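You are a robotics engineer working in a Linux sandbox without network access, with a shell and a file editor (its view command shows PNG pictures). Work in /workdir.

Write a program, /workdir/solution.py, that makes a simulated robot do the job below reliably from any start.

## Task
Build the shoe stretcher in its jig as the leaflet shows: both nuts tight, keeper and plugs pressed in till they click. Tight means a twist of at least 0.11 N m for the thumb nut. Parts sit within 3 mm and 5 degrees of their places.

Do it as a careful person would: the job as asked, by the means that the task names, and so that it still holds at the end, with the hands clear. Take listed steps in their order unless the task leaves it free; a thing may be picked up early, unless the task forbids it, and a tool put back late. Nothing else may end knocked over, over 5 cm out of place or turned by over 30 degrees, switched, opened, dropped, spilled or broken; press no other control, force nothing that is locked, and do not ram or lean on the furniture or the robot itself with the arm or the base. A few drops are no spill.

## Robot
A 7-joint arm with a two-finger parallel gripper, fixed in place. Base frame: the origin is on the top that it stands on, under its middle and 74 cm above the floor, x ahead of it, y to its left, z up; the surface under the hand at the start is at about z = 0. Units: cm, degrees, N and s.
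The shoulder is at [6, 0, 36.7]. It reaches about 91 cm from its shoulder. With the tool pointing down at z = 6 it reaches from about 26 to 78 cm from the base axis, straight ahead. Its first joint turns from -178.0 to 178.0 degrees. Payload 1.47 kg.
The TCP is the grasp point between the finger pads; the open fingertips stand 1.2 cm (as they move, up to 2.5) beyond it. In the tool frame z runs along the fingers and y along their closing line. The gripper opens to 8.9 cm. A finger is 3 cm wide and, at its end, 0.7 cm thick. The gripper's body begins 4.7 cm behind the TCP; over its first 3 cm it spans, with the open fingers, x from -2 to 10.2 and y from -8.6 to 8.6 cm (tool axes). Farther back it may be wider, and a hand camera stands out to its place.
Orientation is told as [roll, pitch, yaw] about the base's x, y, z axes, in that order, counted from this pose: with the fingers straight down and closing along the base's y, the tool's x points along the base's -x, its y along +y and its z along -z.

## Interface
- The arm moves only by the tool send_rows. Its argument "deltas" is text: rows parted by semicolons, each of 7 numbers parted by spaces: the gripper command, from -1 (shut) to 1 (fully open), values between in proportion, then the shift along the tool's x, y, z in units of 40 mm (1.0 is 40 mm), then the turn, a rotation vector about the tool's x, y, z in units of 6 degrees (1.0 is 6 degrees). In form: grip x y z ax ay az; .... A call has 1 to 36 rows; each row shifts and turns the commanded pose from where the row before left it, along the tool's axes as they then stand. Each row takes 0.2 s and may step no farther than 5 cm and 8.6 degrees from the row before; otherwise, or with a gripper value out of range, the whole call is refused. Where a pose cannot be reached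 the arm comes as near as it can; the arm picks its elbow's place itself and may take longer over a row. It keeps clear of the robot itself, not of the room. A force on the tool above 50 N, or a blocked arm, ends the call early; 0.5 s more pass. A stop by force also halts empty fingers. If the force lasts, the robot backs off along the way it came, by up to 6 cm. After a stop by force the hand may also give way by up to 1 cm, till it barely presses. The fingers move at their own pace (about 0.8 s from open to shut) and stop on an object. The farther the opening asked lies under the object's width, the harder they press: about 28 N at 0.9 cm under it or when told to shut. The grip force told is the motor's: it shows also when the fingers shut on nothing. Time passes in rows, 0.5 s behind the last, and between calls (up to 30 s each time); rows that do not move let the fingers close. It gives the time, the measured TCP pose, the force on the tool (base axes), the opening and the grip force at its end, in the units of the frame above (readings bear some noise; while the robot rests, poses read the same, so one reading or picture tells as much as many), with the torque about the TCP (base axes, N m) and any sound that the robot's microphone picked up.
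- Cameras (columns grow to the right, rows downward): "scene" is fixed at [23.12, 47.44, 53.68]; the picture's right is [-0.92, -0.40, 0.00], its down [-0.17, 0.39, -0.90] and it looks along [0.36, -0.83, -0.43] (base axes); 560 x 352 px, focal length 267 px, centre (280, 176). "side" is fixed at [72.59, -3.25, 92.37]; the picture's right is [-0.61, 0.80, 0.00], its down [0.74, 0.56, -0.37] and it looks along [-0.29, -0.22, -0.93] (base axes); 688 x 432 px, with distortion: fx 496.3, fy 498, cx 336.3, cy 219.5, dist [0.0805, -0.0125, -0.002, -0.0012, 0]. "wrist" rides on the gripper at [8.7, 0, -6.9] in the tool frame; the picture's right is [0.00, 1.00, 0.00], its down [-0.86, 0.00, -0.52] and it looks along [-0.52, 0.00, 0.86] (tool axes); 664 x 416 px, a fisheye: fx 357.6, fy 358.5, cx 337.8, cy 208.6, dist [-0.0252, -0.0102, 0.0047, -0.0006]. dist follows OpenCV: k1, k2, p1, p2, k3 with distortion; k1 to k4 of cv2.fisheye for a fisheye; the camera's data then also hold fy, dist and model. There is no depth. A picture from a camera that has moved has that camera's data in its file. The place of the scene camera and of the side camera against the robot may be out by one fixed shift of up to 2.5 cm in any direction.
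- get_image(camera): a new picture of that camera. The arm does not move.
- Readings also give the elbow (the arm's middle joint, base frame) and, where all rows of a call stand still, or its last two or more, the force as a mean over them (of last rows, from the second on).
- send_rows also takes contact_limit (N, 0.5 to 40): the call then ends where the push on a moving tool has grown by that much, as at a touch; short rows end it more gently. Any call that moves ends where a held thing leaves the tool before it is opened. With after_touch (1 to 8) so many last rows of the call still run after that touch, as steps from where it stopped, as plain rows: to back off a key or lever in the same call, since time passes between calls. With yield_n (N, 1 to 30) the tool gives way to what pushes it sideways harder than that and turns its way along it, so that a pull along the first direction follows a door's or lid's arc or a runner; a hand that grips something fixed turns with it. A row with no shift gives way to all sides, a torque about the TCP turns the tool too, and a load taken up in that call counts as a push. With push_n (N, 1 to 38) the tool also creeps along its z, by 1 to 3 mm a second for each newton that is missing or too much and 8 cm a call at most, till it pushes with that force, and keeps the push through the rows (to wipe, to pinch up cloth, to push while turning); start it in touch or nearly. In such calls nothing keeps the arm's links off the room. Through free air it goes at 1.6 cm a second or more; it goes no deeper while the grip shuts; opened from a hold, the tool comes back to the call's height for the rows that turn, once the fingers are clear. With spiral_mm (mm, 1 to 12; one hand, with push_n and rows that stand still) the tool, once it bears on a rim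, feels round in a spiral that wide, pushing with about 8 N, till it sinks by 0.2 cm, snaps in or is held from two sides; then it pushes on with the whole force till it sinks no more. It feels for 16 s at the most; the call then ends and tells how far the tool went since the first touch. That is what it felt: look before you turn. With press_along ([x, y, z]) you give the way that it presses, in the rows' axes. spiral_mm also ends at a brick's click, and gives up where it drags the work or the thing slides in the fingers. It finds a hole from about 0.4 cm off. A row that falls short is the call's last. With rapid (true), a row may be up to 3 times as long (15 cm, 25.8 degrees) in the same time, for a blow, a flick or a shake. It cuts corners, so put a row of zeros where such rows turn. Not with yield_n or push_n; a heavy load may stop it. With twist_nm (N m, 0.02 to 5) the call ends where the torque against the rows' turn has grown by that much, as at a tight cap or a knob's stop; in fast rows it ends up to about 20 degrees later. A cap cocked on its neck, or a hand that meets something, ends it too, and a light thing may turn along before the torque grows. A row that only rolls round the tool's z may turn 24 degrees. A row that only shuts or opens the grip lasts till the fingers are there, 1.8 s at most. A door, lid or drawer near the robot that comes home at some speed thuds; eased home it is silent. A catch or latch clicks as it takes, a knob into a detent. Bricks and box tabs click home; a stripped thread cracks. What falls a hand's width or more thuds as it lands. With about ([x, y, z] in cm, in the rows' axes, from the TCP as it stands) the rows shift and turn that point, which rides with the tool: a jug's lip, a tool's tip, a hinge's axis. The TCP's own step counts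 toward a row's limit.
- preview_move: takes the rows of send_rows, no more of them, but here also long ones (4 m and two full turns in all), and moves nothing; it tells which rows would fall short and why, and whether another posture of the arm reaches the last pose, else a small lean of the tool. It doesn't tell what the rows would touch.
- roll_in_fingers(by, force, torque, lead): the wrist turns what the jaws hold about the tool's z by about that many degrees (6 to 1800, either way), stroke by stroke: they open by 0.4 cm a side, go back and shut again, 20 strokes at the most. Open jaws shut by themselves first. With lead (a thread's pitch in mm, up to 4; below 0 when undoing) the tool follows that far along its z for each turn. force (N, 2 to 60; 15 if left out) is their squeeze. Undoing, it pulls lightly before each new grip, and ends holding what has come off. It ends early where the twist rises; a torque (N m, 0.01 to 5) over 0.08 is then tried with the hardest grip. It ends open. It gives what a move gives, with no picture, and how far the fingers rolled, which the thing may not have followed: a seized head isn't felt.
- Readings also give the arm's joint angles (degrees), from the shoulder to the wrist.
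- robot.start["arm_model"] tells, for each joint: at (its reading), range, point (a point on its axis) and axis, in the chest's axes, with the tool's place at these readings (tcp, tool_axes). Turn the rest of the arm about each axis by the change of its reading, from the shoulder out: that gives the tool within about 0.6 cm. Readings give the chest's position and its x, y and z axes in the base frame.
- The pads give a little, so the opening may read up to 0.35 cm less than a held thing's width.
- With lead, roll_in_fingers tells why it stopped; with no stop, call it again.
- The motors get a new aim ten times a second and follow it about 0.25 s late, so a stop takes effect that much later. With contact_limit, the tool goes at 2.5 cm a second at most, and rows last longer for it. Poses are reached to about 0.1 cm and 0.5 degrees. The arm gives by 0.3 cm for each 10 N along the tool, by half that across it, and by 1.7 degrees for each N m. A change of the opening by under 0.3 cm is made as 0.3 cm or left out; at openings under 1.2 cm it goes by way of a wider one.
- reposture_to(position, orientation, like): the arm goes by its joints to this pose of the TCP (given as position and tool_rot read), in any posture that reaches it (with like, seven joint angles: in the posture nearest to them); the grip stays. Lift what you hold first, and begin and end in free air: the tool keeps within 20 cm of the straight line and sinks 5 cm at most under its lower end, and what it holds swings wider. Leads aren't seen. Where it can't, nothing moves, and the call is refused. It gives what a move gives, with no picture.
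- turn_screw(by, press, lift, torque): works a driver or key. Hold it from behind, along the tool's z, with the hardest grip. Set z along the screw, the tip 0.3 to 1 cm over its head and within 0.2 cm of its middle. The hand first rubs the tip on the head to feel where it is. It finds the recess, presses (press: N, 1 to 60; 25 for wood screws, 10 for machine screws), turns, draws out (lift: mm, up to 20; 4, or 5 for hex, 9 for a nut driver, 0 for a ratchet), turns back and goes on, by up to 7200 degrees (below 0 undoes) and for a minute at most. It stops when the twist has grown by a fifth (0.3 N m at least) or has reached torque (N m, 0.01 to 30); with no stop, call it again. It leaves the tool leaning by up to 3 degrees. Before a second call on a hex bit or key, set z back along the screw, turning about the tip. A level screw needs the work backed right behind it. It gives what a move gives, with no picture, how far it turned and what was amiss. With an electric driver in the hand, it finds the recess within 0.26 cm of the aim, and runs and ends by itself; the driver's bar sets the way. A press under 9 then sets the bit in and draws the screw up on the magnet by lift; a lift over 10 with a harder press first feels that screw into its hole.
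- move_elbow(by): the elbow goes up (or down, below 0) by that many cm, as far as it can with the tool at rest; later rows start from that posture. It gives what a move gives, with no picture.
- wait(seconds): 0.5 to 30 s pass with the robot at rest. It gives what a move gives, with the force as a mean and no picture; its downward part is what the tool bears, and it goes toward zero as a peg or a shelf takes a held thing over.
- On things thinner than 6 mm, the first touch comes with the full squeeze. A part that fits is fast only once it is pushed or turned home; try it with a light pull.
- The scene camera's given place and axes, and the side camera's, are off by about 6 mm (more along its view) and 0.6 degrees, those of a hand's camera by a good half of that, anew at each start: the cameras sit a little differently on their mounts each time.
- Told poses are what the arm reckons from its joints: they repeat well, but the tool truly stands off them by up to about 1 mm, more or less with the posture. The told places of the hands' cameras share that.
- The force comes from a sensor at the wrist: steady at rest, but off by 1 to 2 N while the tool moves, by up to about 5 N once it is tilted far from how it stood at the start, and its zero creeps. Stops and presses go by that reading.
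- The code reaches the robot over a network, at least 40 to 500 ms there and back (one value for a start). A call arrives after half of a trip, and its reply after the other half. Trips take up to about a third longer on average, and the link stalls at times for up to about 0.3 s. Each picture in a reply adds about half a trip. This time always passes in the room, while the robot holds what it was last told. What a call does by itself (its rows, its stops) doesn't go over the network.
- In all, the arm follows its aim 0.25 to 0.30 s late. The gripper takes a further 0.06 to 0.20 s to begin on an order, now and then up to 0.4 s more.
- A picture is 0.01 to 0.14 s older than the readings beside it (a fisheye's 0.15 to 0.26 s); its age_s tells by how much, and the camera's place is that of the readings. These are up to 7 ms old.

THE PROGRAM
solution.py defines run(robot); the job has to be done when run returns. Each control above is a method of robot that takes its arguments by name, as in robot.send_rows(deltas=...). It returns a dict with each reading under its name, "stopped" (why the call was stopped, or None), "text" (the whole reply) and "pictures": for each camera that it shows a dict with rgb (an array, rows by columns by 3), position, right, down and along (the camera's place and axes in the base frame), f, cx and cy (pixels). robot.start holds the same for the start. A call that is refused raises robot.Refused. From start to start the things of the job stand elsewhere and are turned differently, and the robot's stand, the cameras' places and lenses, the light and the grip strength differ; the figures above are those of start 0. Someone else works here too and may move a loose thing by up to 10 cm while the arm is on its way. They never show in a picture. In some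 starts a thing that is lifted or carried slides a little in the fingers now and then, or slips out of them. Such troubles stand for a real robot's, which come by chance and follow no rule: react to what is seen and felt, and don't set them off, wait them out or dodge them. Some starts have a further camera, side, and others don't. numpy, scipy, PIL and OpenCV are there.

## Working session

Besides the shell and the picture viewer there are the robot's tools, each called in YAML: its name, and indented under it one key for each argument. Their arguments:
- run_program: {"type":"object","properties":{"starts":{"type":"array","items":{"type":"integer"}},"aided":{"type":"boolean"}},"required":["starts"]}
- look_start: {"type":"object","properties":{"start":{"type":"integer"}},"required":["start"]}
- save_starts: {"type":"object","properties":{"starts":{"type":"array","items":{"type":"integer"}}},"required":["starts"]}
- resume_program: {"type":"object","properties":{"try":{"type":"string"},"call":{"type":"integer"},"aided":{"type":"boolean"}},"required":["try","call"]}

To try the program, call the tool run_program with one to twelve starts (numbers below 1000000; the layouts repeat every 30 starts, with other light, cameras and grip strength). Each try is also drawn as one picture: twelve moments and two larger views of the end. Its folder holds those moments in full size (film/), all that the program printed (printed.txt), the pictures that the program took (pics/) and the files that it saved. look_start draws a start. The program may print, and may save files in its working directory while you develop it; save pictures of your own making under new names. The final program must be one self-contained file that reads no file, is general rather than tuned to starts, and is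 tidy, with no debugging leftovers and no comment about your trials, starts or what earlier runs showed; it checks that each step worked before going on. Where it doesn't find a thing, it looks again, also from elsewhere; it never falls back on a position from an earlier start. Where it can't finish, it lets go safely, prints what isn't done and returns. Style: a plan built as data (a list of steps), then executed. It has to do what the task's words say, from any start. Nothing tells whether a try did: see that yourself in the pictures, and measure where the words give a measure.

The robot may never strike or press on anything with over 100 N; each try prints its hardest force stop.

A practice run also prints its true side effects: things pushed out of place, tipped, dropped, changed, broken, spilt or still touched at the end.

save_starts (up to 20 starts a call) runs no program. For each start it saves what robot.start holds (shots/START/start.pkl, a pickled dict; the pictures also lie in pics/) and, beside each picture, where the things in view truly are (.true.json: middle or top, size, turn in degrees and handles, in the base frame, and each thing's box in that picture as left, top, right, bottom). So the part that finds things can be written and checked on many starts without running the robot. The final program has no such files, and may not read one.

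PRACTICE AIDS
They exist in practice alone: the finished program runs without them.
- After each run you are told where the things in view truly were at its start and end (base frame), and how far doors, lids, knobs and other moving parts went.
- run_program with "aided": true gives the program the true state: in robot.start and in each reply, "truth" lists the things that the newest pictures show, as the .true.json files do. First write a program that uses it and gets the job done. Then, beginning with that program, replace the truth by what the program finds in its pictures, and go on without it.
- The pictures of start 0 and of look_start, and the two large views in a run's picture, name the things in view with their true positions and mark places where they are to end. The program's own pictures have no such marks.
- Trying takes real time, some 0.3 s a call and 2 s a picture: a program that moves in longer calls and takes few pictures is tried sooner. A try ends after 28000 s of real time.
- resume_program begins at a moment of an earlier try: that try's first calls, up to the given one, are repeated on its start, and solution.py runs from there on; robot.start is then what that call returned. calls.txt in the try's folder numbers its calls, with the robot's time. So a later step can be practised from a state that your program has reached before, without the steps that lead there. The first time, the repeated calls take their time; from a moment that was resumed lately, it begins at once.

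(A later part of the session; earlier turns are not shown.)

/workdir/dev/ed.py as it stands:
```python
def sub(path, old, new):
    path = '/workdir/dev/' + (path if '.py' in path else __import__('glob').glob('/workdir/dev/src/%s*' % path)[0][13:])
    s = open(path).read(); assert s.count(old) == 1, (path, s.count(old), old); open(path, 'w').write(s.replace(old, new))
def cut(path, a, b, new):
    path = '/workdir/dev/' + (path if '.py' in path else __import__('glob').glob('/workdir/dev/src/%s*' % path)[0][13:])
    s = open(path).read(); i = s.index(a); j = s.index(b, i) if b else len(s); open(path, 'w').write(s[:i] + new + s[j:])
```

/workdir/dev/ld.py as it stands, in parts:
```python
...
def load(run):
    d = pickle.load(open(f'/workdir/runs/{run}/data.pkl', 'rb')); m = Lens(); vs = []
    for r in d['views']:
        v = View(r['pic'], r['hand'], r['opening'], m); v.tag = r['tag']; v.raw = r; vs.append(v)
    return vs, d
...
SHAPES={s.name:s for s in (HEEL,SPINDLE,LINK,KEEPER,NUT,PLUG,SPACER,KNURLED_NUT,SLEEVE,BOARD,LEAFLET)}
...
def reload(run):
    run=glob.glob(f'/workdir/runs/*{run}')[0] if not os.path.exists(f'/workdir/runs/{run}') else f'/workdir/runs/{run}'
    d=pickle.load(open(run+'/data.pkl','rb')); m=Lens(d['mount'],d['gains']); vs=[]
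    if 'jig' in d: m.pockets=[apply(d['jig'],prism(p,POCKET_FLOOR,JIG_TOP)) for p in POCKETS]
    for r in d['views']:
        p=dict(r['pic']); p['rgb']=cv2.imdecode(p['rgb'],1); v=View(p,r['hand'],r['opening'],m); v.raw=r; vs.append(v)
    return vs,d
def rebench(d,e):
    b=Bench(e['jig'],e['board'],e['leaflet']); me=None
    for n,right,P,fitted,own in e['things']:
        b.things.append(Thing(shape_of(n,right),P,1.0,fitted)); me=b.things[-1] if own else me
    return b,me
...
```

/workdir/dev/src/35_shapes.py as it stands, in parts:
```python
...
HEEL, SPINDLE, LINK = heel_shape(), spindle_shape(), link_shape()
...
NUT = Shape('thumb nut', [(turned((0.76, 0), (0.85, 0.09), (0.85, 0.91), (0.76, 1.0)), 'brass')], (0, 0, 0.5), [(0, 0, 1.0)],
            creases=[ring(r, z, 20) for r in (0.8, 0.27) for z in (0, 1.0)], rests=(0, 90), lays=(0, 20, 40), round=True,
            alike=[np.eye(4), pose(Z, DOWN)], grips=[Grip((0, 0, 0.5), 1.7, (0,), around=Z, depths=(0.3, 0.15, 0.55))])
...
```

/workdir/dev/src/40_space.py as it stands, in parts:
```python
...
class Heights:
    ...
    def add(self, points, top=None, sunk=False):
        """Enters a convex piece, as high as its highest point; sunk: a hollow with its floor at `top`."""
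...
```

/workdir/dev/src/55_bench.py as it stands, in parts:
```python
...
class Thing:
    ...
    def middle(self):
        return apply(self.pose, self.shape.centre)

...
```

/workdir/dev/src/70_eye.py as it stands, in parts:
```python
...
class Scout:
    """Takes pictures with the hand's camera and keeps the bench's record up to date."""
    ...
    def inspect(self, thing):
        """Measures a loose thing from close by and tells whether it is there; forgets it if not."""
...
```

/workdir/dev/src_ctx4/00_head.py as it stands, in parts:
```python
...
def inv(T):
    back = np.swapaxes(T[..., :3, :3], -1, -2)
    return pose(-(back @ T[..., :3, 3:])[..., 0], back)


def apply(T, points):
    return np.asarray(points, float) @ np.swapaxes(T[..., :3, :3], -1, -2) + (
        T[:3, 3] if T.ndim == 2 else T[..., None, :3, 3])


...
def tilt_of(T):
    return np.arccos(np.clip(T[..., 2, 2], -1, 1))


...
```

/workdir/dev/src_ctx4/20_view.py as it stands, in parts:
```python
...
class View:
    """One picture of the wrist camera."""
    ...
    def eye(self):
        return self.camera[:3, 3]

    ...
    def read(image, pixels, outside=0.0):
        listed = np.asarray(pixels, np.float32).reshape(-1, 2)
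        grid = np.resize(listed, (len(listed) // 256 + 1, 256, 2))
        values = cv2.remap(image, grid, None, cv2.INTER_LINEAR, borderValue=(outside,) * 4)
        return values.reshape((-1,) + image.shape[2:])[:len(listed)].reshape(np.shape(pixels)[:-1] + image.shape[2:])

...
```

```bash
cd /workdir/dev; cat > t_insp.py <<'E'
# t_insp.py RUNGLOB... : replays the close looks at small things against the truth
exec(open('/workdir/dev/ld.py').read())
from multiprocessing import Pool
NAMES={'plug':'bunion plug','thumb nut':'thumb nut','keeper':'brass keeper','toe link':'toe link'}
def one(run):
    vs,d=reload(run); out=[]; seen=set()
    for e in d['events']:
        if e['name']!='inspect': continue
        b,me=rebench(d,e); k=e['view']
        if me is None or me.shape.name not in NAMES or k+2>len(vs): continue
        views=vs[k:k+2]; T=[t for v in views for t in v.raw['truth'] or [] if t['name'] in NAMES.values() and np.linalg.norm((me.middle-t['centre'])[:2])<1.8 and SHAPES[[n for n in NAMES if NAMES[n]==t['name']][0]].colour==me.shape.colour]
        if T and any(x.fitted and np.linalg.norm(x.middle-T[0]['centre'])<.8 for x in b.things): T=[]
        key=(tuple(T[0]['centre']) if T else tuple(me.middle.round(-1)),tuple(views[0].eye.round(-1)))
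        if key in seen: continue
        seen.add(key); sh,P,ok=close_look(b,me,views)
        if not T: out.append((run,k,'false' if ok else 'none',0,0,'%s %s'%(sh.name,apply(inv(b.jig)@P,sh.centre).round(1)) if ok else '')); continue
        t=T[0]
        if not ok: out.append((run,k,'missed',0,0,'%s t%d'%(t['name'],t['tilt']))); continue
        c=apply(P,(sh.points.min(0)+sh.points.max(0))/2); tl=np.degrees(tilt_of(P)); dt=abs(tl-t['tilt'])
        if sh is NUT or sh is LINK: dt=min(dt,abs(180-tl-t['tilt']))
        dp=np.linalg.norm(c-t['centre']); bad=NAMES.get(sh.name)!=t['name'] or dt>14 or dp>.35
        out.append((run,k,'bad' if bad else 'ok',dp,dt,'%s t%d true %s t%d d%s'%(sh.name,tl,t['name'],t['tilt'],(c-t['centre']).round(2))))
    return out
def close_look(b,me,views):
    s=Scout.__new__(Scout); s.bench=b; s.pictures=lambda *a:views; b.notice_small=lambda *a,**k:None; s.dismissed=[]
    ok=s.inspect(me); return me.shape,me.pose,ok
runs=sorted(os.path.basename(os.path.dirname(p)) for g in sys.argv[1:] for p in glob.glob(f'/workdir/runs/{g}*/data.pkl'))
R=[x for o in Pool(2).map(one,runs,1) for x in o]
for r in R:
    if r[2] not in('ok','none'): print(r[0],r[1],r[2],r[5])
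from collections import Counter
print(Counter(r[2] for r in R),'mean dp %.3f dt %.1f'%tuple(np.mean([r[3:5] for r in R if r[2]=='ok'],0)))
E
export OMP_NUM_THREADS=1; time python t_insp.py 019_start[145] 021; cat t_fine.py; time python t_fine.py | tail -12
```

```text
Still running in the background as job /tmp/bash_jobs.1000/74f4aa4225cb (pid 6789).
```

```bash
cat /tmp/bash_jobs.1000/74f4aa4225cb/stdout /tmp/bash_jobs.1000/74f4aa4225cb/stderr; top -bn1 | head -12; free -m
```

```text
top - 09:25:32 up  7:40,  0 users,  load average: 0.00, 0.04, 0.04
Tasks: 85 total, 1 running, 84 sleep, 0 d-sleep, 0 stopped, 0 zombie
%Cpu(s):  0.0 us,  0.0 sy,  0.0 ni,100.0 id,  0.0 wa,  0.0 hi,  0.0 si,  0.0 st 
MiB Mem :   3984.7 total,   1848.1 free,   2210.8 used,     99.8 buff/cache     
MiB Swap:      0.0 total,      0.0 free,      0.0 used.   1773.9 avail Mem 

  PID USER      PR  NI    VIRT    RES    SHR S  %CPU  %MEM     TIME+ COMMAND
    1 root      10 -10   66424  14120  10124 S   0.0   0.3   1:25.20 process_a+
    2 root      20   0       0      0      0 S   0.0   0.0   0:00.00 kthreadd
    3 root      20   0       0      0      0 S   0.0   0.0   0:00.00 pool_work+
    4 root       0 -20       0      0      0 I   0.0   0.0   0:00.00 kworker/R+
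    5 root       0 -20       0      0      0 I   0.0   0.0   0:00.00 kworker/R+
               total        used        free      shared  buff/cache   available
Mem:            3984        2210        1848          13          99        1773
Swap:              0           0           0
```

```bash
kill -- -$(cat /tmp/bash_jobs.1000/74f4aa4225cb/pid); cd /workdir/dev; python - <<'E'
from ed import *
cut('ld.py', "    for r in d['views']:\n        p=dict(r['pic']); p['rgb']=cv2.imdecode", "def rebench", '''    class Lazy:
        def __len__(s): return len(d['views'])
        def __getitem__(s,k):
            if isinstance(k,slice): return [s[i] for i in range(*k.indices(len(s)))]
            r=d['views'][k]; p=dict(r['pic']); p['rgb']=cv2.imdecode(p['rgb'],1); v=View(p,r['hand'],r['opening'],m); v.raw=r; return v
    return Lazy(),d
''')
E
export OMP_NUM_THREADS=1; time timeout 500 python t_insp.py 019_start[15] 021; cat t_fine.py
```

```text
019_start5 9 bad plug t51 true bunion plug t0 d[-0.22 -0.01  0.15]
021_start3 77 bad plug t33 true bunion plug t153 d[-0.06 -0.31 -0.46]
021_start3 110 missed bunion plug t153
021_start6 84 bad plug t0 true bunion plug t180 d[-0.04  0.27 -0.43]
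Counter({'ok': 79, 'none': 12, 'bad': 3, 'missed': 1}) mean dp 0.072 dt 0.3
exec(open('/workdir/dev/ld.py').read())
NM={'bunion plug':PLUG,'thumb nut':NUT,'brass keeper':KEEPER}
def cases(only=''):
    for run in sorted(glob.glob('/workdir/runs/013_*')):
        vs,d=reload(run.split('/')[-1]); b,_=rebench(d,d)
        for t,idx in d['cases']:
            if only in t['name'] and idx:
                tt=[u for u in vs[idx[-1]].raw['truth'] if u['centre']==t['centre']]
                if tt: yield run.split('start')[-1],b,t,[vs[k] for k in idx]
if __name__=='__main__':
  ims=[]; n=bad=0; E=[]; t0=time.time()
  for r,b,t,cv in cases(sys.argv[1]):
    sh0=NM[t['name']]; c0=np.array(t['centre'])
    sh,P,a=find_small(SMALL[sh0.colour],c0+[.3,-.2,.2],cv,b.scene(sh0.colour),True); n+=1
    if sh is None: print(r,t,'NONE'); continue
    c=apply(P,(sh.points.min(0)+sh.points.max(0))/2); tl=np.degrees(tilt_of(P))
    if sh is NUT: tl=min(tl,180-tl); t=dict(t,tilt=min(t['tilt'],180-t['tilt']))
    wrong=sh is not sh0 or abs(tl-t['tilt'])>10 or np.linalg.norm(c-c0)>.25
    if wrong or 'all' in sys.argv:
        bad+=wrong; print(r,sh.name,(c-c0).round(2),'a%.2f tilt %d/%d'%(a,tl,t['tilt']),'slants',[int(np.degrees(np.arccos(unit(v.eye-c0)[2]))) for v in cv],'apart',int(np.degrees(np.arccos(unit(cv[0].eye-c0)@unit(cv[-1].eye-c0)))),'d',[int(np.linalg.norm(v.eye-c0)) for v in cv])
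        for v in (cv+cv)[:2]: ims+=tile(v,sh,P,c=c0)
    if not wrong: E.append(np.r_[c-c0,a])
  print(bad,'of',n,'mean',np.mean(E,0),'sd',np.std(E,0),'mina',np.min(E,0)[3],'%.0fs'%(time.time()-t0))
  if ims: show(ims[:96],12)
real	0m20.980s
user	0m36.489s
sys	0m1.438s
```

```bash
cd /workdir/dev; wc -l src/*; cat src/00_head.py src/10_arm.py src/20_view.py src/30_jig.py
```

```text
   108 src/00_head.py
    65 src/10_arm.py
   170 src/20_view.py
    98 src/30_jig.py
   144 src/35_shapes.py
   106 src/40_space.py
   388 src/45_find.py
   200 src/50_hand.py
   122 src/55_bench.py
   169 src/60_grasp.py
   122 src/70_eye.py
   382 src/80_build.py
  2074 total
"""Builds the shoe stretcher in its jig. Units: cm, N and, inside the program, radians."""
import math
from contextlib import suppress
from dataclasses import dataclass, field, replace
from functools import cached_property

import cv2
import numpy as np
from scipy import ndimage
from scipy.optimize import least_squares
from scipy.spatial import ConvexHull
from scipy.spatial.transform import Rotation

X, Y, Z = np.eye(3)
DOWN = np.diag([-1.0, 1.0, -1.0])
rad = np.radians


class Trouble(Exception):
    """A step did not work as planned."""


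def unit(v):
    v = np.asarray(v, float)
    return v / np.maximum(np.linalg.norm(v, axis=-1, keepdims=True), 1e-12)


def turn(rotvec):
    return Rotation.from_rotvec(rotvec).as_matrix()


def turn_of(matrix):
    return Rotation.from_matrix(matrix).as_rotvec()


def wrap(angle):
    return (angle + np.pi) % (2 * np.pi) - np.pi


def pose(position=(0, 0, 0), rotation=np.eye(3)):
    """A 4 x 4 pose, or a stack of them."""
    position, rotation = np.asarray(position, float), np.asarray(rotation, float)
    out = np.zeros(np.broadcast_shapes(position.shape[:-1], rotation.shape[:-2]) + (4, 4))
    out[..., :3, :3], out[..., :3, 3], out[..., 3, 3] = rotation, position, 1.0
    return out


def flat(x, y, z=0.0, yaw=0.0):
    return pose((x, y, z), turn(Z * yaw))


def inv(T):
    back = np.swapaxes(T[..., :3, :3], -1, -2)
    return pose(-(back @ T[..., :3, 3:])[..., 0], back)


def apply(T, points):
    return np.asarray(points, float) @ np.swapaxes(T[..., :3, :3], -1, -2) + (
        T[:3, 3] if T.ndim == 2 else T[..., None, :3, 3])


def shifted(T, by):
    return pose(T[..., :3, 3] + by, T[..., :3, :3])


def yaw_of(T):
    return np.arctan2(T[..., 1, 0], T[..., 0, 0])


def tilt_of(T):
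    return np.arccos(np.clip(T[..., 2, 2], -1, 1))


def gap(A, B):
    """Distance and angle between two poses."""
    return np.linalg.norm(A[:3, 3] - B[:3, 3]), np.linalg.norm(turn_of(A[:3, :3].T @ B[:3, :3]))


def between(A, B, share):
    """Poses on the straight way from A to B."""
    share = np.asarray(share, float)[:, None]
    return pose(A[:3, 3] + share * (B[:3, 3] - A[:3, 3]), A[:3, :3] @ turn(share * turn_of(A[:3, :3].T @ B[:3, :3])))


def hand_axes(yaw, pitch=0.0, roll=0.0):
    """Tool axes: fingers down, pitched (above 0 lifts the camera), rolled, then turned about the vertical."""
    yaw, pitch, roll = (np.asarray(a, float)[..., None] for a in (yaw, pitch, roll))
    return turn(yaw * Z) @ turn(roll * X) @ turn(pitch * Y) @ DOWN


def box(x, y, z):
    return np.array([(a, b, c) for a in x for b in y for c in z], float)


def ring(radius, z, count=16, at=(0, 0)):
    angle = np.arange(count) * 2 * np.pi / count
    return np.c_[at[0] + radius * np.cos(angle), at[1] + radius * np.sin(angle), np.full(count, z)]


def prism(polygon, low, high):
    return np.array([(x, y, z) for z in (low, high) for x, y in np.asarray(polygon)[:, :2]], float)


def turned(*levels, count=20, at=(0, 0)):
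    """A round piece about an upright axis, from (radius, z) pairs."""
    return np.concatenate([ring(radius * 1.005, z, count, at) for radius, z in levels])


# ---------------------------------------------------------------- the arm

FULL_OPENING = 8.89
PLATE = ((-13.7, 13.9), (-13.0, 21.7), (7.3, 10.1))
CAMERA_MOUNT = pose((8.65, 0, -6.87), [[0, -0.8563, -0.5165], [1, 0, 0], [0, -0.5165, 0.8563]])


def tip_depth(opening):
    """How far the fingertips stand beyond the TCP at an opening."""
    swing = np.arcsin(0.6448 - (FULL_OPENING - opening) / 11.0)
    return 5.5 * np.cos(swing) - 3.0


class Chain:
    """The arm's kinematics, for many postures at a time."""

    def __init__(self, start):
        model = start['arm_model']
        chest = np.array(start['chest position'], float)
        self.rest = rad(model['at'])
        self.low, self.high = rad(model['range']).T
        self.points = np.array(model['point']) + chest
        self.axes = unit(model['axis'])
        self.tool = pose(np.array(model['tcp']) + chest, turn(turn_of(np.array(model['tool_axes']).T)))
        self.shoulder = self.points[0]
        self.cross = np.array([np.cross(np.eye(3), a) for a in self.axes])

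    def forward(self, q):
        """Tool poses, and the joints' points and axes."""
        R, t = np.broadcast_to(np.eye(3), (len(q), 3, 3)), np.zeros((len(q), 3))
        points, axes = np.empty((len(q), 7, 3)), np.empty((len(q), 7, 3))
        sin, cos = np.sin(q - self.rest), np.cos(q - self.rest)
        for j, K in enumerate(self.cross):
            points[:, j], axes[:, j] = R @ self.points[j] + t, R @ self.axes[j]
            R = R @ (np.eye(3) + sin[:, j, None, None] * K + (1 - cos[:, j, None, None]) * (K @ K))
            t = points[:, j] - R @ self.points[j]
        return pose(t, R) @ self.tool, points, axes

    def azimuth(self, T):
        return np.arctan2(T[..., 1, 3] - self.shoulder[1], T[..., 0, 3] - self.shoulder[0])

    def solve(self, goals, seed=None, rounds=24):
        """Elbow-up postures for tool poses, and whether each is reached with room to spare in the joints."""
        if seed is None:
            wrist = shifted(goals, -20 * goals[:, :3, 2])
            q = np.tile(rad([0, 20, 0, 120, 0, 45, 0]), (len(goals), 1))
            q[:, 0] = self.azimuth(wrist)
            q[:, 6] = wrap(q[:, 0] - np.arctan2(-goals[:, 0, 1], goals[:, 1, 1]) + np.pi)
        else:
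            q = np.array(np.broadcast_to(seed, (len(goals), 7)))
        damping = np.diag([1, 1, 40, 1, 1, 1, 1]) * 1.5
        for _ in range(rounds):
            T, points, axes = self.forward(q)
            miss = np.c_[goals[:, :3, 3] - T[:, :3, 3], 20 * turn_of(goals[:, :3, :3] @ np.swapaxes(T[:, :3, :3], 1, 2))]
            Jt = np.concatenate([np.cross(axes, T[:, None, :3, 3] - points), 20 * axes], 2)
            pull = (Jt @ miss[..., None])[..., 0]
            pull[:, 2] -= 0.3 * damping[2, 2] * q[:, 2]
            step = np.linalg.solve(Jt @ np.swapaxes(Jt, 1, 2) + damping, pull[..., None])[..., 0]
            q = q + step * np.minimum(1, 0.5 / np.maximum(abs(step).max(1, keepdims=True), 1e-9))
            q[:, 6] = wrap(q[:, 6])
            q[:, :6] = np.clip(q[:, :6], np.maximum(self.low, rad([-175, -116, -175, 30, -175, -95, -175]))[:6], self.high[:6])
        spare = np.minimum(q - self.low, self.high - q)
        return q, (np.linalg.norm(miss, axis=1) < 0.15) & (spare.min(1) > rad(6)) & (q[:, 1] > rad(-18))


# ---------------------------------------------------------------- pictures

def soft(value):
    return 0.5 + 0.5 * np.tanh(0.5 * value)


@dataclass
class Lens:
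    """What all pictures share: the camera's place on the tool, gains that undo its colour cast, the grey pockets."""
    mount: np.ndarray = field(default_factory=CAMERA_MOUNT.copy)
    gains: np.ndarray = field(default_factory=lambda: np.ones(3, np.float32))
    pockets: list = field(default_factory=list)


class View:
    """One picture of the wrist camera."""

    def __init__(self, picture, hand, opening, lens):
        self.rgb = np.asarray(picture['rgb'], np.float32)
        self.focal = np.array([picture['f'], picture.get('fy', picture['f'])])
        self.centre = np.array([picture['cx'], picture['cy']])
        self.dist = np.asarray(picture['dist'], float)
        self.hand, self.opening, self.lens = hand, opening, lens
        self.size = np.array(self.rgb.shape[1::-1])
        self.cache = {}

    @property
    def camera(self):
        return self.hand @ self.lens.mount

    @property
    def eye(self):
        return self.camera[:3, 3]

    def bend(self, angle):
        a2, k = angle * angle, self.dist
        return 1 + a2 * (k[0] + a2 * (k[1] + a2 * (k[2] + a2 * k[3])))

    def project(self, points):
        camera = self.camera
        local = (points - camera[:3, 3]) @ camera[:3, :3]
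        radius = np.maximum(np.hypot(local[..., 0], local[..., 1]), 1e-9)
        angle = np.minimum(np.arctan2(radius, local[..., 2]), 1.35)
        return self.centre + self.focal * local[..., :2] * (angle * self.bend(angle) / radius)[..., None]

    def rays(self, pixels):
        m = (np.asarray(pixels, float) - self.centre) / self.focal
        bent = np.maximum(np.linalg.norm(m, axis=-1), 1e-9)
        angle = bent
        for _ in range(6):
            angle = bent / self.bend(angle)
        return np.concatenate([m * (np.sin(angle) / bent)[..., None], np.cos(angle)[..., None]], -1) @ self.camera[:3, :3].T

    def at_height(self, pixels, z):
        rays = self.rays(pixels)
        return self.eye + rays * ((z - self.eye[2]) / np.minimum(rays[..., 2], -1e-3))[..., None]

    @staticmethod
    def read(image, pixels, outside=0.0):
        listed = np.asarray(pixels, np.float32).reshape(-1, 2)
        grid = np.resize(listed, (len(listed) // 256 + 1, 256, 2))
        values = cv2.remap(image, grid, None, cv2.INTER_LINEAR, borderValue=(outside,) * 4)
        return values.reshape((-1,) + image.shape[2:])[:len(listed)].reshape(np.shape(pixels)[:-1] + image.shape[2:])

    def mask(self, pieces, grow=0):
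        """1 where the picture shows any of these convex pieces."""
        mask, axis = np.zeros(self.rgb.shape[:2], np.uint8), self.camera[:3, 2]
        for piece in pieces:
            if (unit(piece - self.eye) @ axis).max() > 0.3:
                cv2.fillConvexPoly(mask, np.int32(16 * cv2.convexHull(np.float32(self.project(piece)))), 1, shift=4)
        return cv2.dilate(mask, np.ones((2 * grow + 1,) * 2, np.uint8))

    @property
    def clear(self):
        """1 where the picture shows the room and not the fingers or the lens's rim."""
        if 'clear' not in self.cache:
            disc = cv2.circle(np.zeros(self.rgb.shape[:2], np.uint8), np.int32(self.centre).tolist(), int(self.focal[0]), 1, -1)
            fingers = self.mask([apply(self.hand, piece) for piece in finger_pieces(self.opening)], 2)
            self.cache['clear'] = np.float32(cv2.erode(disc, np.ones((5, 5), np.uint8), borderValue=0) > fingers)
        return self.cache['clear']

    def cover(self, pieces):
        """Leaves out of the clear part of the picture what these pieces hide."""
        self.cache['clear'] = self.clear * (1 - self.mask(pieces, 2))

    def sees(self, points):
        return (self.read(self.clear, self.project(points)) > 0.99) & ~behind_stand(self.eye, points)

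    @property
    def green(self):
        if 'green' not in self.cache:
            self.cache['green'] = self.rgb @ np.float32([-0.385, 1, -0.615])
        return self.cache['green']

    def layer(self, name):
        """For each pixel: how well it fits a material's colour, its log brightness, or how much it is a dark spot."""
        if name not in self.cache:
            rgb = cv2.GaussianBlur(self.rgb, (0, 0), 0.7)
            r, light, b = cv2.split(np.log(rgb * self.lens.gains + 4))
            redder, warmer = r - light, light - b
            grey = soft((0.18 - np.hypot(redder, warmer + 0.03)) / 0.025)
            glare = soft((rgb[..., 1] - 238) / 3) * np.maximum(soft((rgb[..., 2] - 222) / 4), soft((warmer - 0.42) / 0.02))
            glare = np.maximum(glare, 0.85 * soft((rgb[..., 1] - 249) / 1.5))
            bright = np.log(rgb @ np.float32([0.5, 0.4, 0.1]) + 10)
            blurs = [cv2.GaussianBlur(bright, (0, 0), s) for s in (0.9, 1.5, 2.5, 4.2, 7.0)]
            spot = np.max([wide - fine for fine, wide in zip(blurs, blurs[2:])], 0)
            red, green, blue = cv2.split(rgb * self.lens.gains)
            dull = (0.62 * soft((19 - red + blue) / 2.5) + 0.38 * soft((6 - red + blue) / 2)) * soft((red - green + 10) / 1.5)
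            dark, steel = soft((105 - green) / 8), np.maximum(grey * soft((light - 3.9) / 0.08), glare)
            if self.lens.pockets:
                pocket = self.mask(self.lens.pockets, 2) > 0
                size = int(np.clip(2.8 * self.scale(self.lens.pockets[0].mean(0)), 9, 91)) | 1
                shade = cv2.morphologyEx(light, cv2.MORPH_BLACKHAT, np.ones((size, size), np.uint8))
                dark, steel = np.where(pocket, dark * (0.45 * soft((shade - 0.33) / 0.05) + 0.55 * soft((shade - 0.8) / 0.08)), dark), np.where(pocket, 0.45 * steel, steel)
            self.cache.update(
                edge=np.minimum(np.hypot(*np.gradient(blurs[0])) / 0.08, 1),
                tones=np.log(rgb + 12), bright=bright, spot=np.clip(spot / 0.25, 0, 1), black=dull * dark, steel=steel,
                brass=np.maximum(soft((warmer - 0.52 - 0.3 * np.maximum(0, 4.4 - light)) / 0.035), 0.7 * glare),
                red=soft((redder - warmer - 0.27) / 0.035) * soft((redder - 0.3) / 0.03),
                wood=soft((light - 4.72) / 0.12 + np.minimum(0.035 - redder + warmer, 0.1) / 0.025)
                * soft((redder - 0.07) / 0.015) * soft((0.52 - warmer) / 0.03))
        return self.cache[name]

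    def value(self, name, points, unseen=0.0):
        return np.where(self.sees(points), self.read(self.layer(name), self.project(points)), unseen)

    def scale(self, point):
        """Pixels to a cm at a point."""
        return self.focal[0] / np.linalg.norm(point - self.eye, axis=-1)


def behind_stand(eye, points):
    """Whether the robot's plate hides points from an eye."""
    hidden = False
    for z in (PLATE[2][0], PLATE[2][1]):
        share = np.clip((z - points[..., 2:]) / np.maximum(eye[..., 2:] - points[..., 2:], 1e-3), 0, 1)
        x, y, _ = np.moveaxis(points + share * (eye - points), -1, 0)
        hidden = hidden | (x > PLATE[0][0]) & (x < PLATE[0][1]) & (y > PLATE[1][0]) & (y < PLATE[1][1])
    return hidden


def finger_pieces(opening):
    """Convex pieces that cover the fingers and their links, in the tool frame."""
    half, tip = opening / 2, tip_depth(opening)
    pieces = [box((-1.5, 1.5), (half, half + 0.7), (tip, tip - 4.6)),
              box((-0.9, 0.9), (half, half + 1.45), (tip - 1.5, tip - 4.6)),
              np.r_[box((-1.6, 1.6), (half + 0.2, half + 2.2), (tip - 3.9, tip - 6.5)),
                    box((-1.6, 1.6), (half + 0.2, half + 4.6), (tip - 5.6, tip - 6.5))]]
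    return [piece * (1, side, 1) for piece in pieces for side in (1, -1)]


def steepest(view, image, pixels, normals, reach):
    """Offsets along the normals to where the image falls fastest, and how fast it falls there."""
    steps = np.arange(-reach - 1, reach + 1.1, 0.5)
    line = pixels[:, None] + steps[:, None] * normals[:, None]
    fall = -2 * ndimage.gaussian_filter1d(view.read(image, line), 1.5, axis=1, order=1, mode='nearest')
    best = np.clip((fall * (1 - 0.3 * (steps / reach) ** 2)).argmax(1), 1, len(steps) - 2)
    before, peak, after = (fall[np.arange(len(fall)), best + k] for k in (-1, 0, 1))
    offset = steps[best] + np.clip(0.25 * (before - after) / np.minimum(before - 2 * peak + after, -1e-6), -0.5, 0.5)
    return offset, np.where(abs(offset) < reach, peak, 0.0)


def image_normals(view, points, tangents, outward):
    """Pixels of edge points, and the unit normals of their edges there, pointing outward."""
    pixels = view.project(points)
    along = view.project(points + 0.02 * tangents) - pixels
    normals = unit(np.stack([along[:, 1], -along[:, 0]], 1))
    return pixels, normals * np.sign(((view.project(points + 0.02 * outward) - pixels) * normals).sum(1))[:, None]


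# ---------------------------------------------------------------- the jig, and the camera's mount

JIG_TOP, POCKET_FLOOR = 1.6, 1.2
JIG_GREEN = np.array([82, 125, 102])
JIG_OUTLINE = np.array([(-17, -6), (17, -6), (17, 6), (-17, 6)], float)
TOE_POCKET = np.array([(-1.57, 0.82), (15.05, 0.82), (15.02, 1.36), (14.25, 2.64), (13.52, 3.34), (12.46, 3.94),
                       (11.42, 4.27), (10.44, 4.45), (8.82, 4.57), (7.26, 4.54), (2.24, 3.99), (-1.57, 3.56)])
HEEL_POCKET = np.array([(-10.02, -2.77), (-10.02, 2.77), (-12.7, 2.77), (-13.46, 2.62), (-14.1, 2.35), (-14.9, 1.65),
                        (-15.3, 1.02), (-15.52, 0), (-15.3, -1.02), (-14.9, -1.65), (-14.1, -2.35), (-13.46, -2.62),
                        (-12.7, -2.77)])
POCKETS = [TOE_POCKET, TOE_POCKET[::-1] * (1, -1), HEEL_POCKET]


def along_polygon(polygon, step):
    """Points on a counter-clockwise polygon, with their tangents and outward normals, at z = 0."""
    points, tangents = [], []
    for a, b in zip(polygon, np.roll(polygon, -1, 0)):
        count = max(1, int(np.linalg.norm(b - a) / step))
        points += [a + (b - a) * (k + 0.5) / count for k in range(count)]
        tangents += [unit(b - a)] * count
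    points, tangents = (np.c_[np.array(v), np.zeros(len(v))] for v in (points, tangents))
    return points, tangents, np.cross(tangents, Z)


JIG_EDGES = [np.concatenate(v) for v in zip(along_polygon(JIG_OUTLINE, 0.4),
                                            *(along_polygon(p[::-1], 0.4) for p in POCKETS))]


def spot_jig(views):
    """The jig's rough pose, by matching its green top in the pictures; None if they don't show it."""
    scale, corner = 1.5, np.array([-40.0, -90.0])
    grid = np.stack(np.meshgrid(np.arange(220), np.arange(270)), -1) / scale + corner
    grid = np.concatenate([grid, np.full(grid.shape[:2] + (1,), JIG_TOP)], -1)
    votes, seen = 0.0, 1e-3
    for view in views:
        pixels = view.project(grid)
        clear = view.read(view.clear, pixels)
        votes = votes + clear * view.read(np.float32(view.green > 0.065 * view.rgb.sum(2) + 2), pixels)
        seen = seen + clear
    green = np.float32(np.where(seen > 0.5, 2 * votes / seen - 1, 0))
    best = (0.0, None)
    for yaw in rad(np.arange(0, 360, 3)):
        kernel = np.zeros((65, 65), np.float32)
        for polygon, value in [(JIG_OUTLINE * (1.12, 1.35), -1), (JIG_OUTLINE, 1)] + [(p, -1) for p in POCKETS]:
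            corners = polygon @ turn(Z * yaw)[:2, :2].T * scale + 32
            cv2.fillPoly(kernel, [np.int32(corners * 16)], value, shift=4)
        kernel = np.where(kernel > 0, 0.5 / (kernel > 0).sum(), 0.5 * kernel / (kernel < 0).sum())
        _, score, _, (col, row) = cv2.minMaxLoc(cv2.filter2D(green, -1, np.float32(kernel), borderType=cv2.BORDER_CONSTANT))
        if score > best[0]:
            best = score, flat(*grid[row, col, :2], 0, yaw)
    return best[1] if best[0] > 0.55 else None


def fit_jig(views, jig, reaches, mount=None):
    """Fits the jig's pose to its edges in the pictures; and with it the camera's mount, in place, if that is given."""
    points, tangents, outward = JIG_EDGES
    points = points + Z * JIG_TOP
    state = np.r_[jig[:2, 3], yaw_of(jig)]
    usual, spread = state, np.array([0.3, 0.3, 0.003])
    if mount is not None:
        state = np.r_[state, mount[:3, 3] - CAMERA_MOUNT[:3, 3], turn_of(CAMERA_MOUNT[:3, :3].T @ mount[:3, :3])]
        usual, spread = np.r_[usual, np.zeros(6)], np.r_[9, 9, 9, [0.35] * 3, [rad(0.35)] * 3]

    def placed(values):
        if mount is not None:
            mount[:] = pose(CAMERA_MOUNT[:3, 3] + values[3:6], CAMERA_MOUNT[:3, :3] @ turn(values[6:]))
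        return flat(values[0], values[1], 0, values[2])

    def misses(values):
        T = placed(values)
        return np.concatenate([((view.project(apply(T, model)) - pixels) * normals).sum(1)
                               for view, model, pixels, normals in marks] + [3 * (values - usual) / spread])

    for reach in reaches:
        jig, marks = placed(state), []
        for view in views:
            world = apply(jig, points)
            pixels, normals = image_normals(view, world, tangents @ jig[:3, :3].T, outward @ jig[:3, :3].T)
            span = max(2.5, reach * view.focal[0] / np.linalg.norm(view.eye - jig[:3, 3]))
            offset, fall = steepest(view, view.green, pixels, normals, span)
            good = view.sees(world) & (fall > max(1.5, 0.4 * np.percentile(fall, 70)))
            marks.append((view, points[good], (pixels + offset[:, None] * normals)[good], normals[good]))
        state = least_squares(misses, state, loss='soft_l1', f_scale=0.4, x_scale='jac', max_nfev=12).x
    return placed(state)


def calibrate(views, jig, lens):
    """Sets the camera's mount by the jig's edges and its gains by the jig's green; gives the jig's pose."""
    jig = fit_jig(views, jig, (1.3, 0.8, 0.4, 0.25, 0.15, 0.15), lens.mount)
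    patch = apply(jig, box(np.arange(-9, -2, 0.7), np.arange(-5, 5.5), [JIG_TOP]))
    green = np.concatenate([view.read(view.rgb, view.project(patch))[view.sees(patch)] for view in views])
    lens.gains = np.float32(JIG_GREEN / np.median(green, 0))
    lens.pockets = [apply(jig, prism(pocket, POCKET_FLOOR, JIG_TOP)) for pocket in POCKETS]
    for view in views:
        view.cache.clear()
    return jig
```

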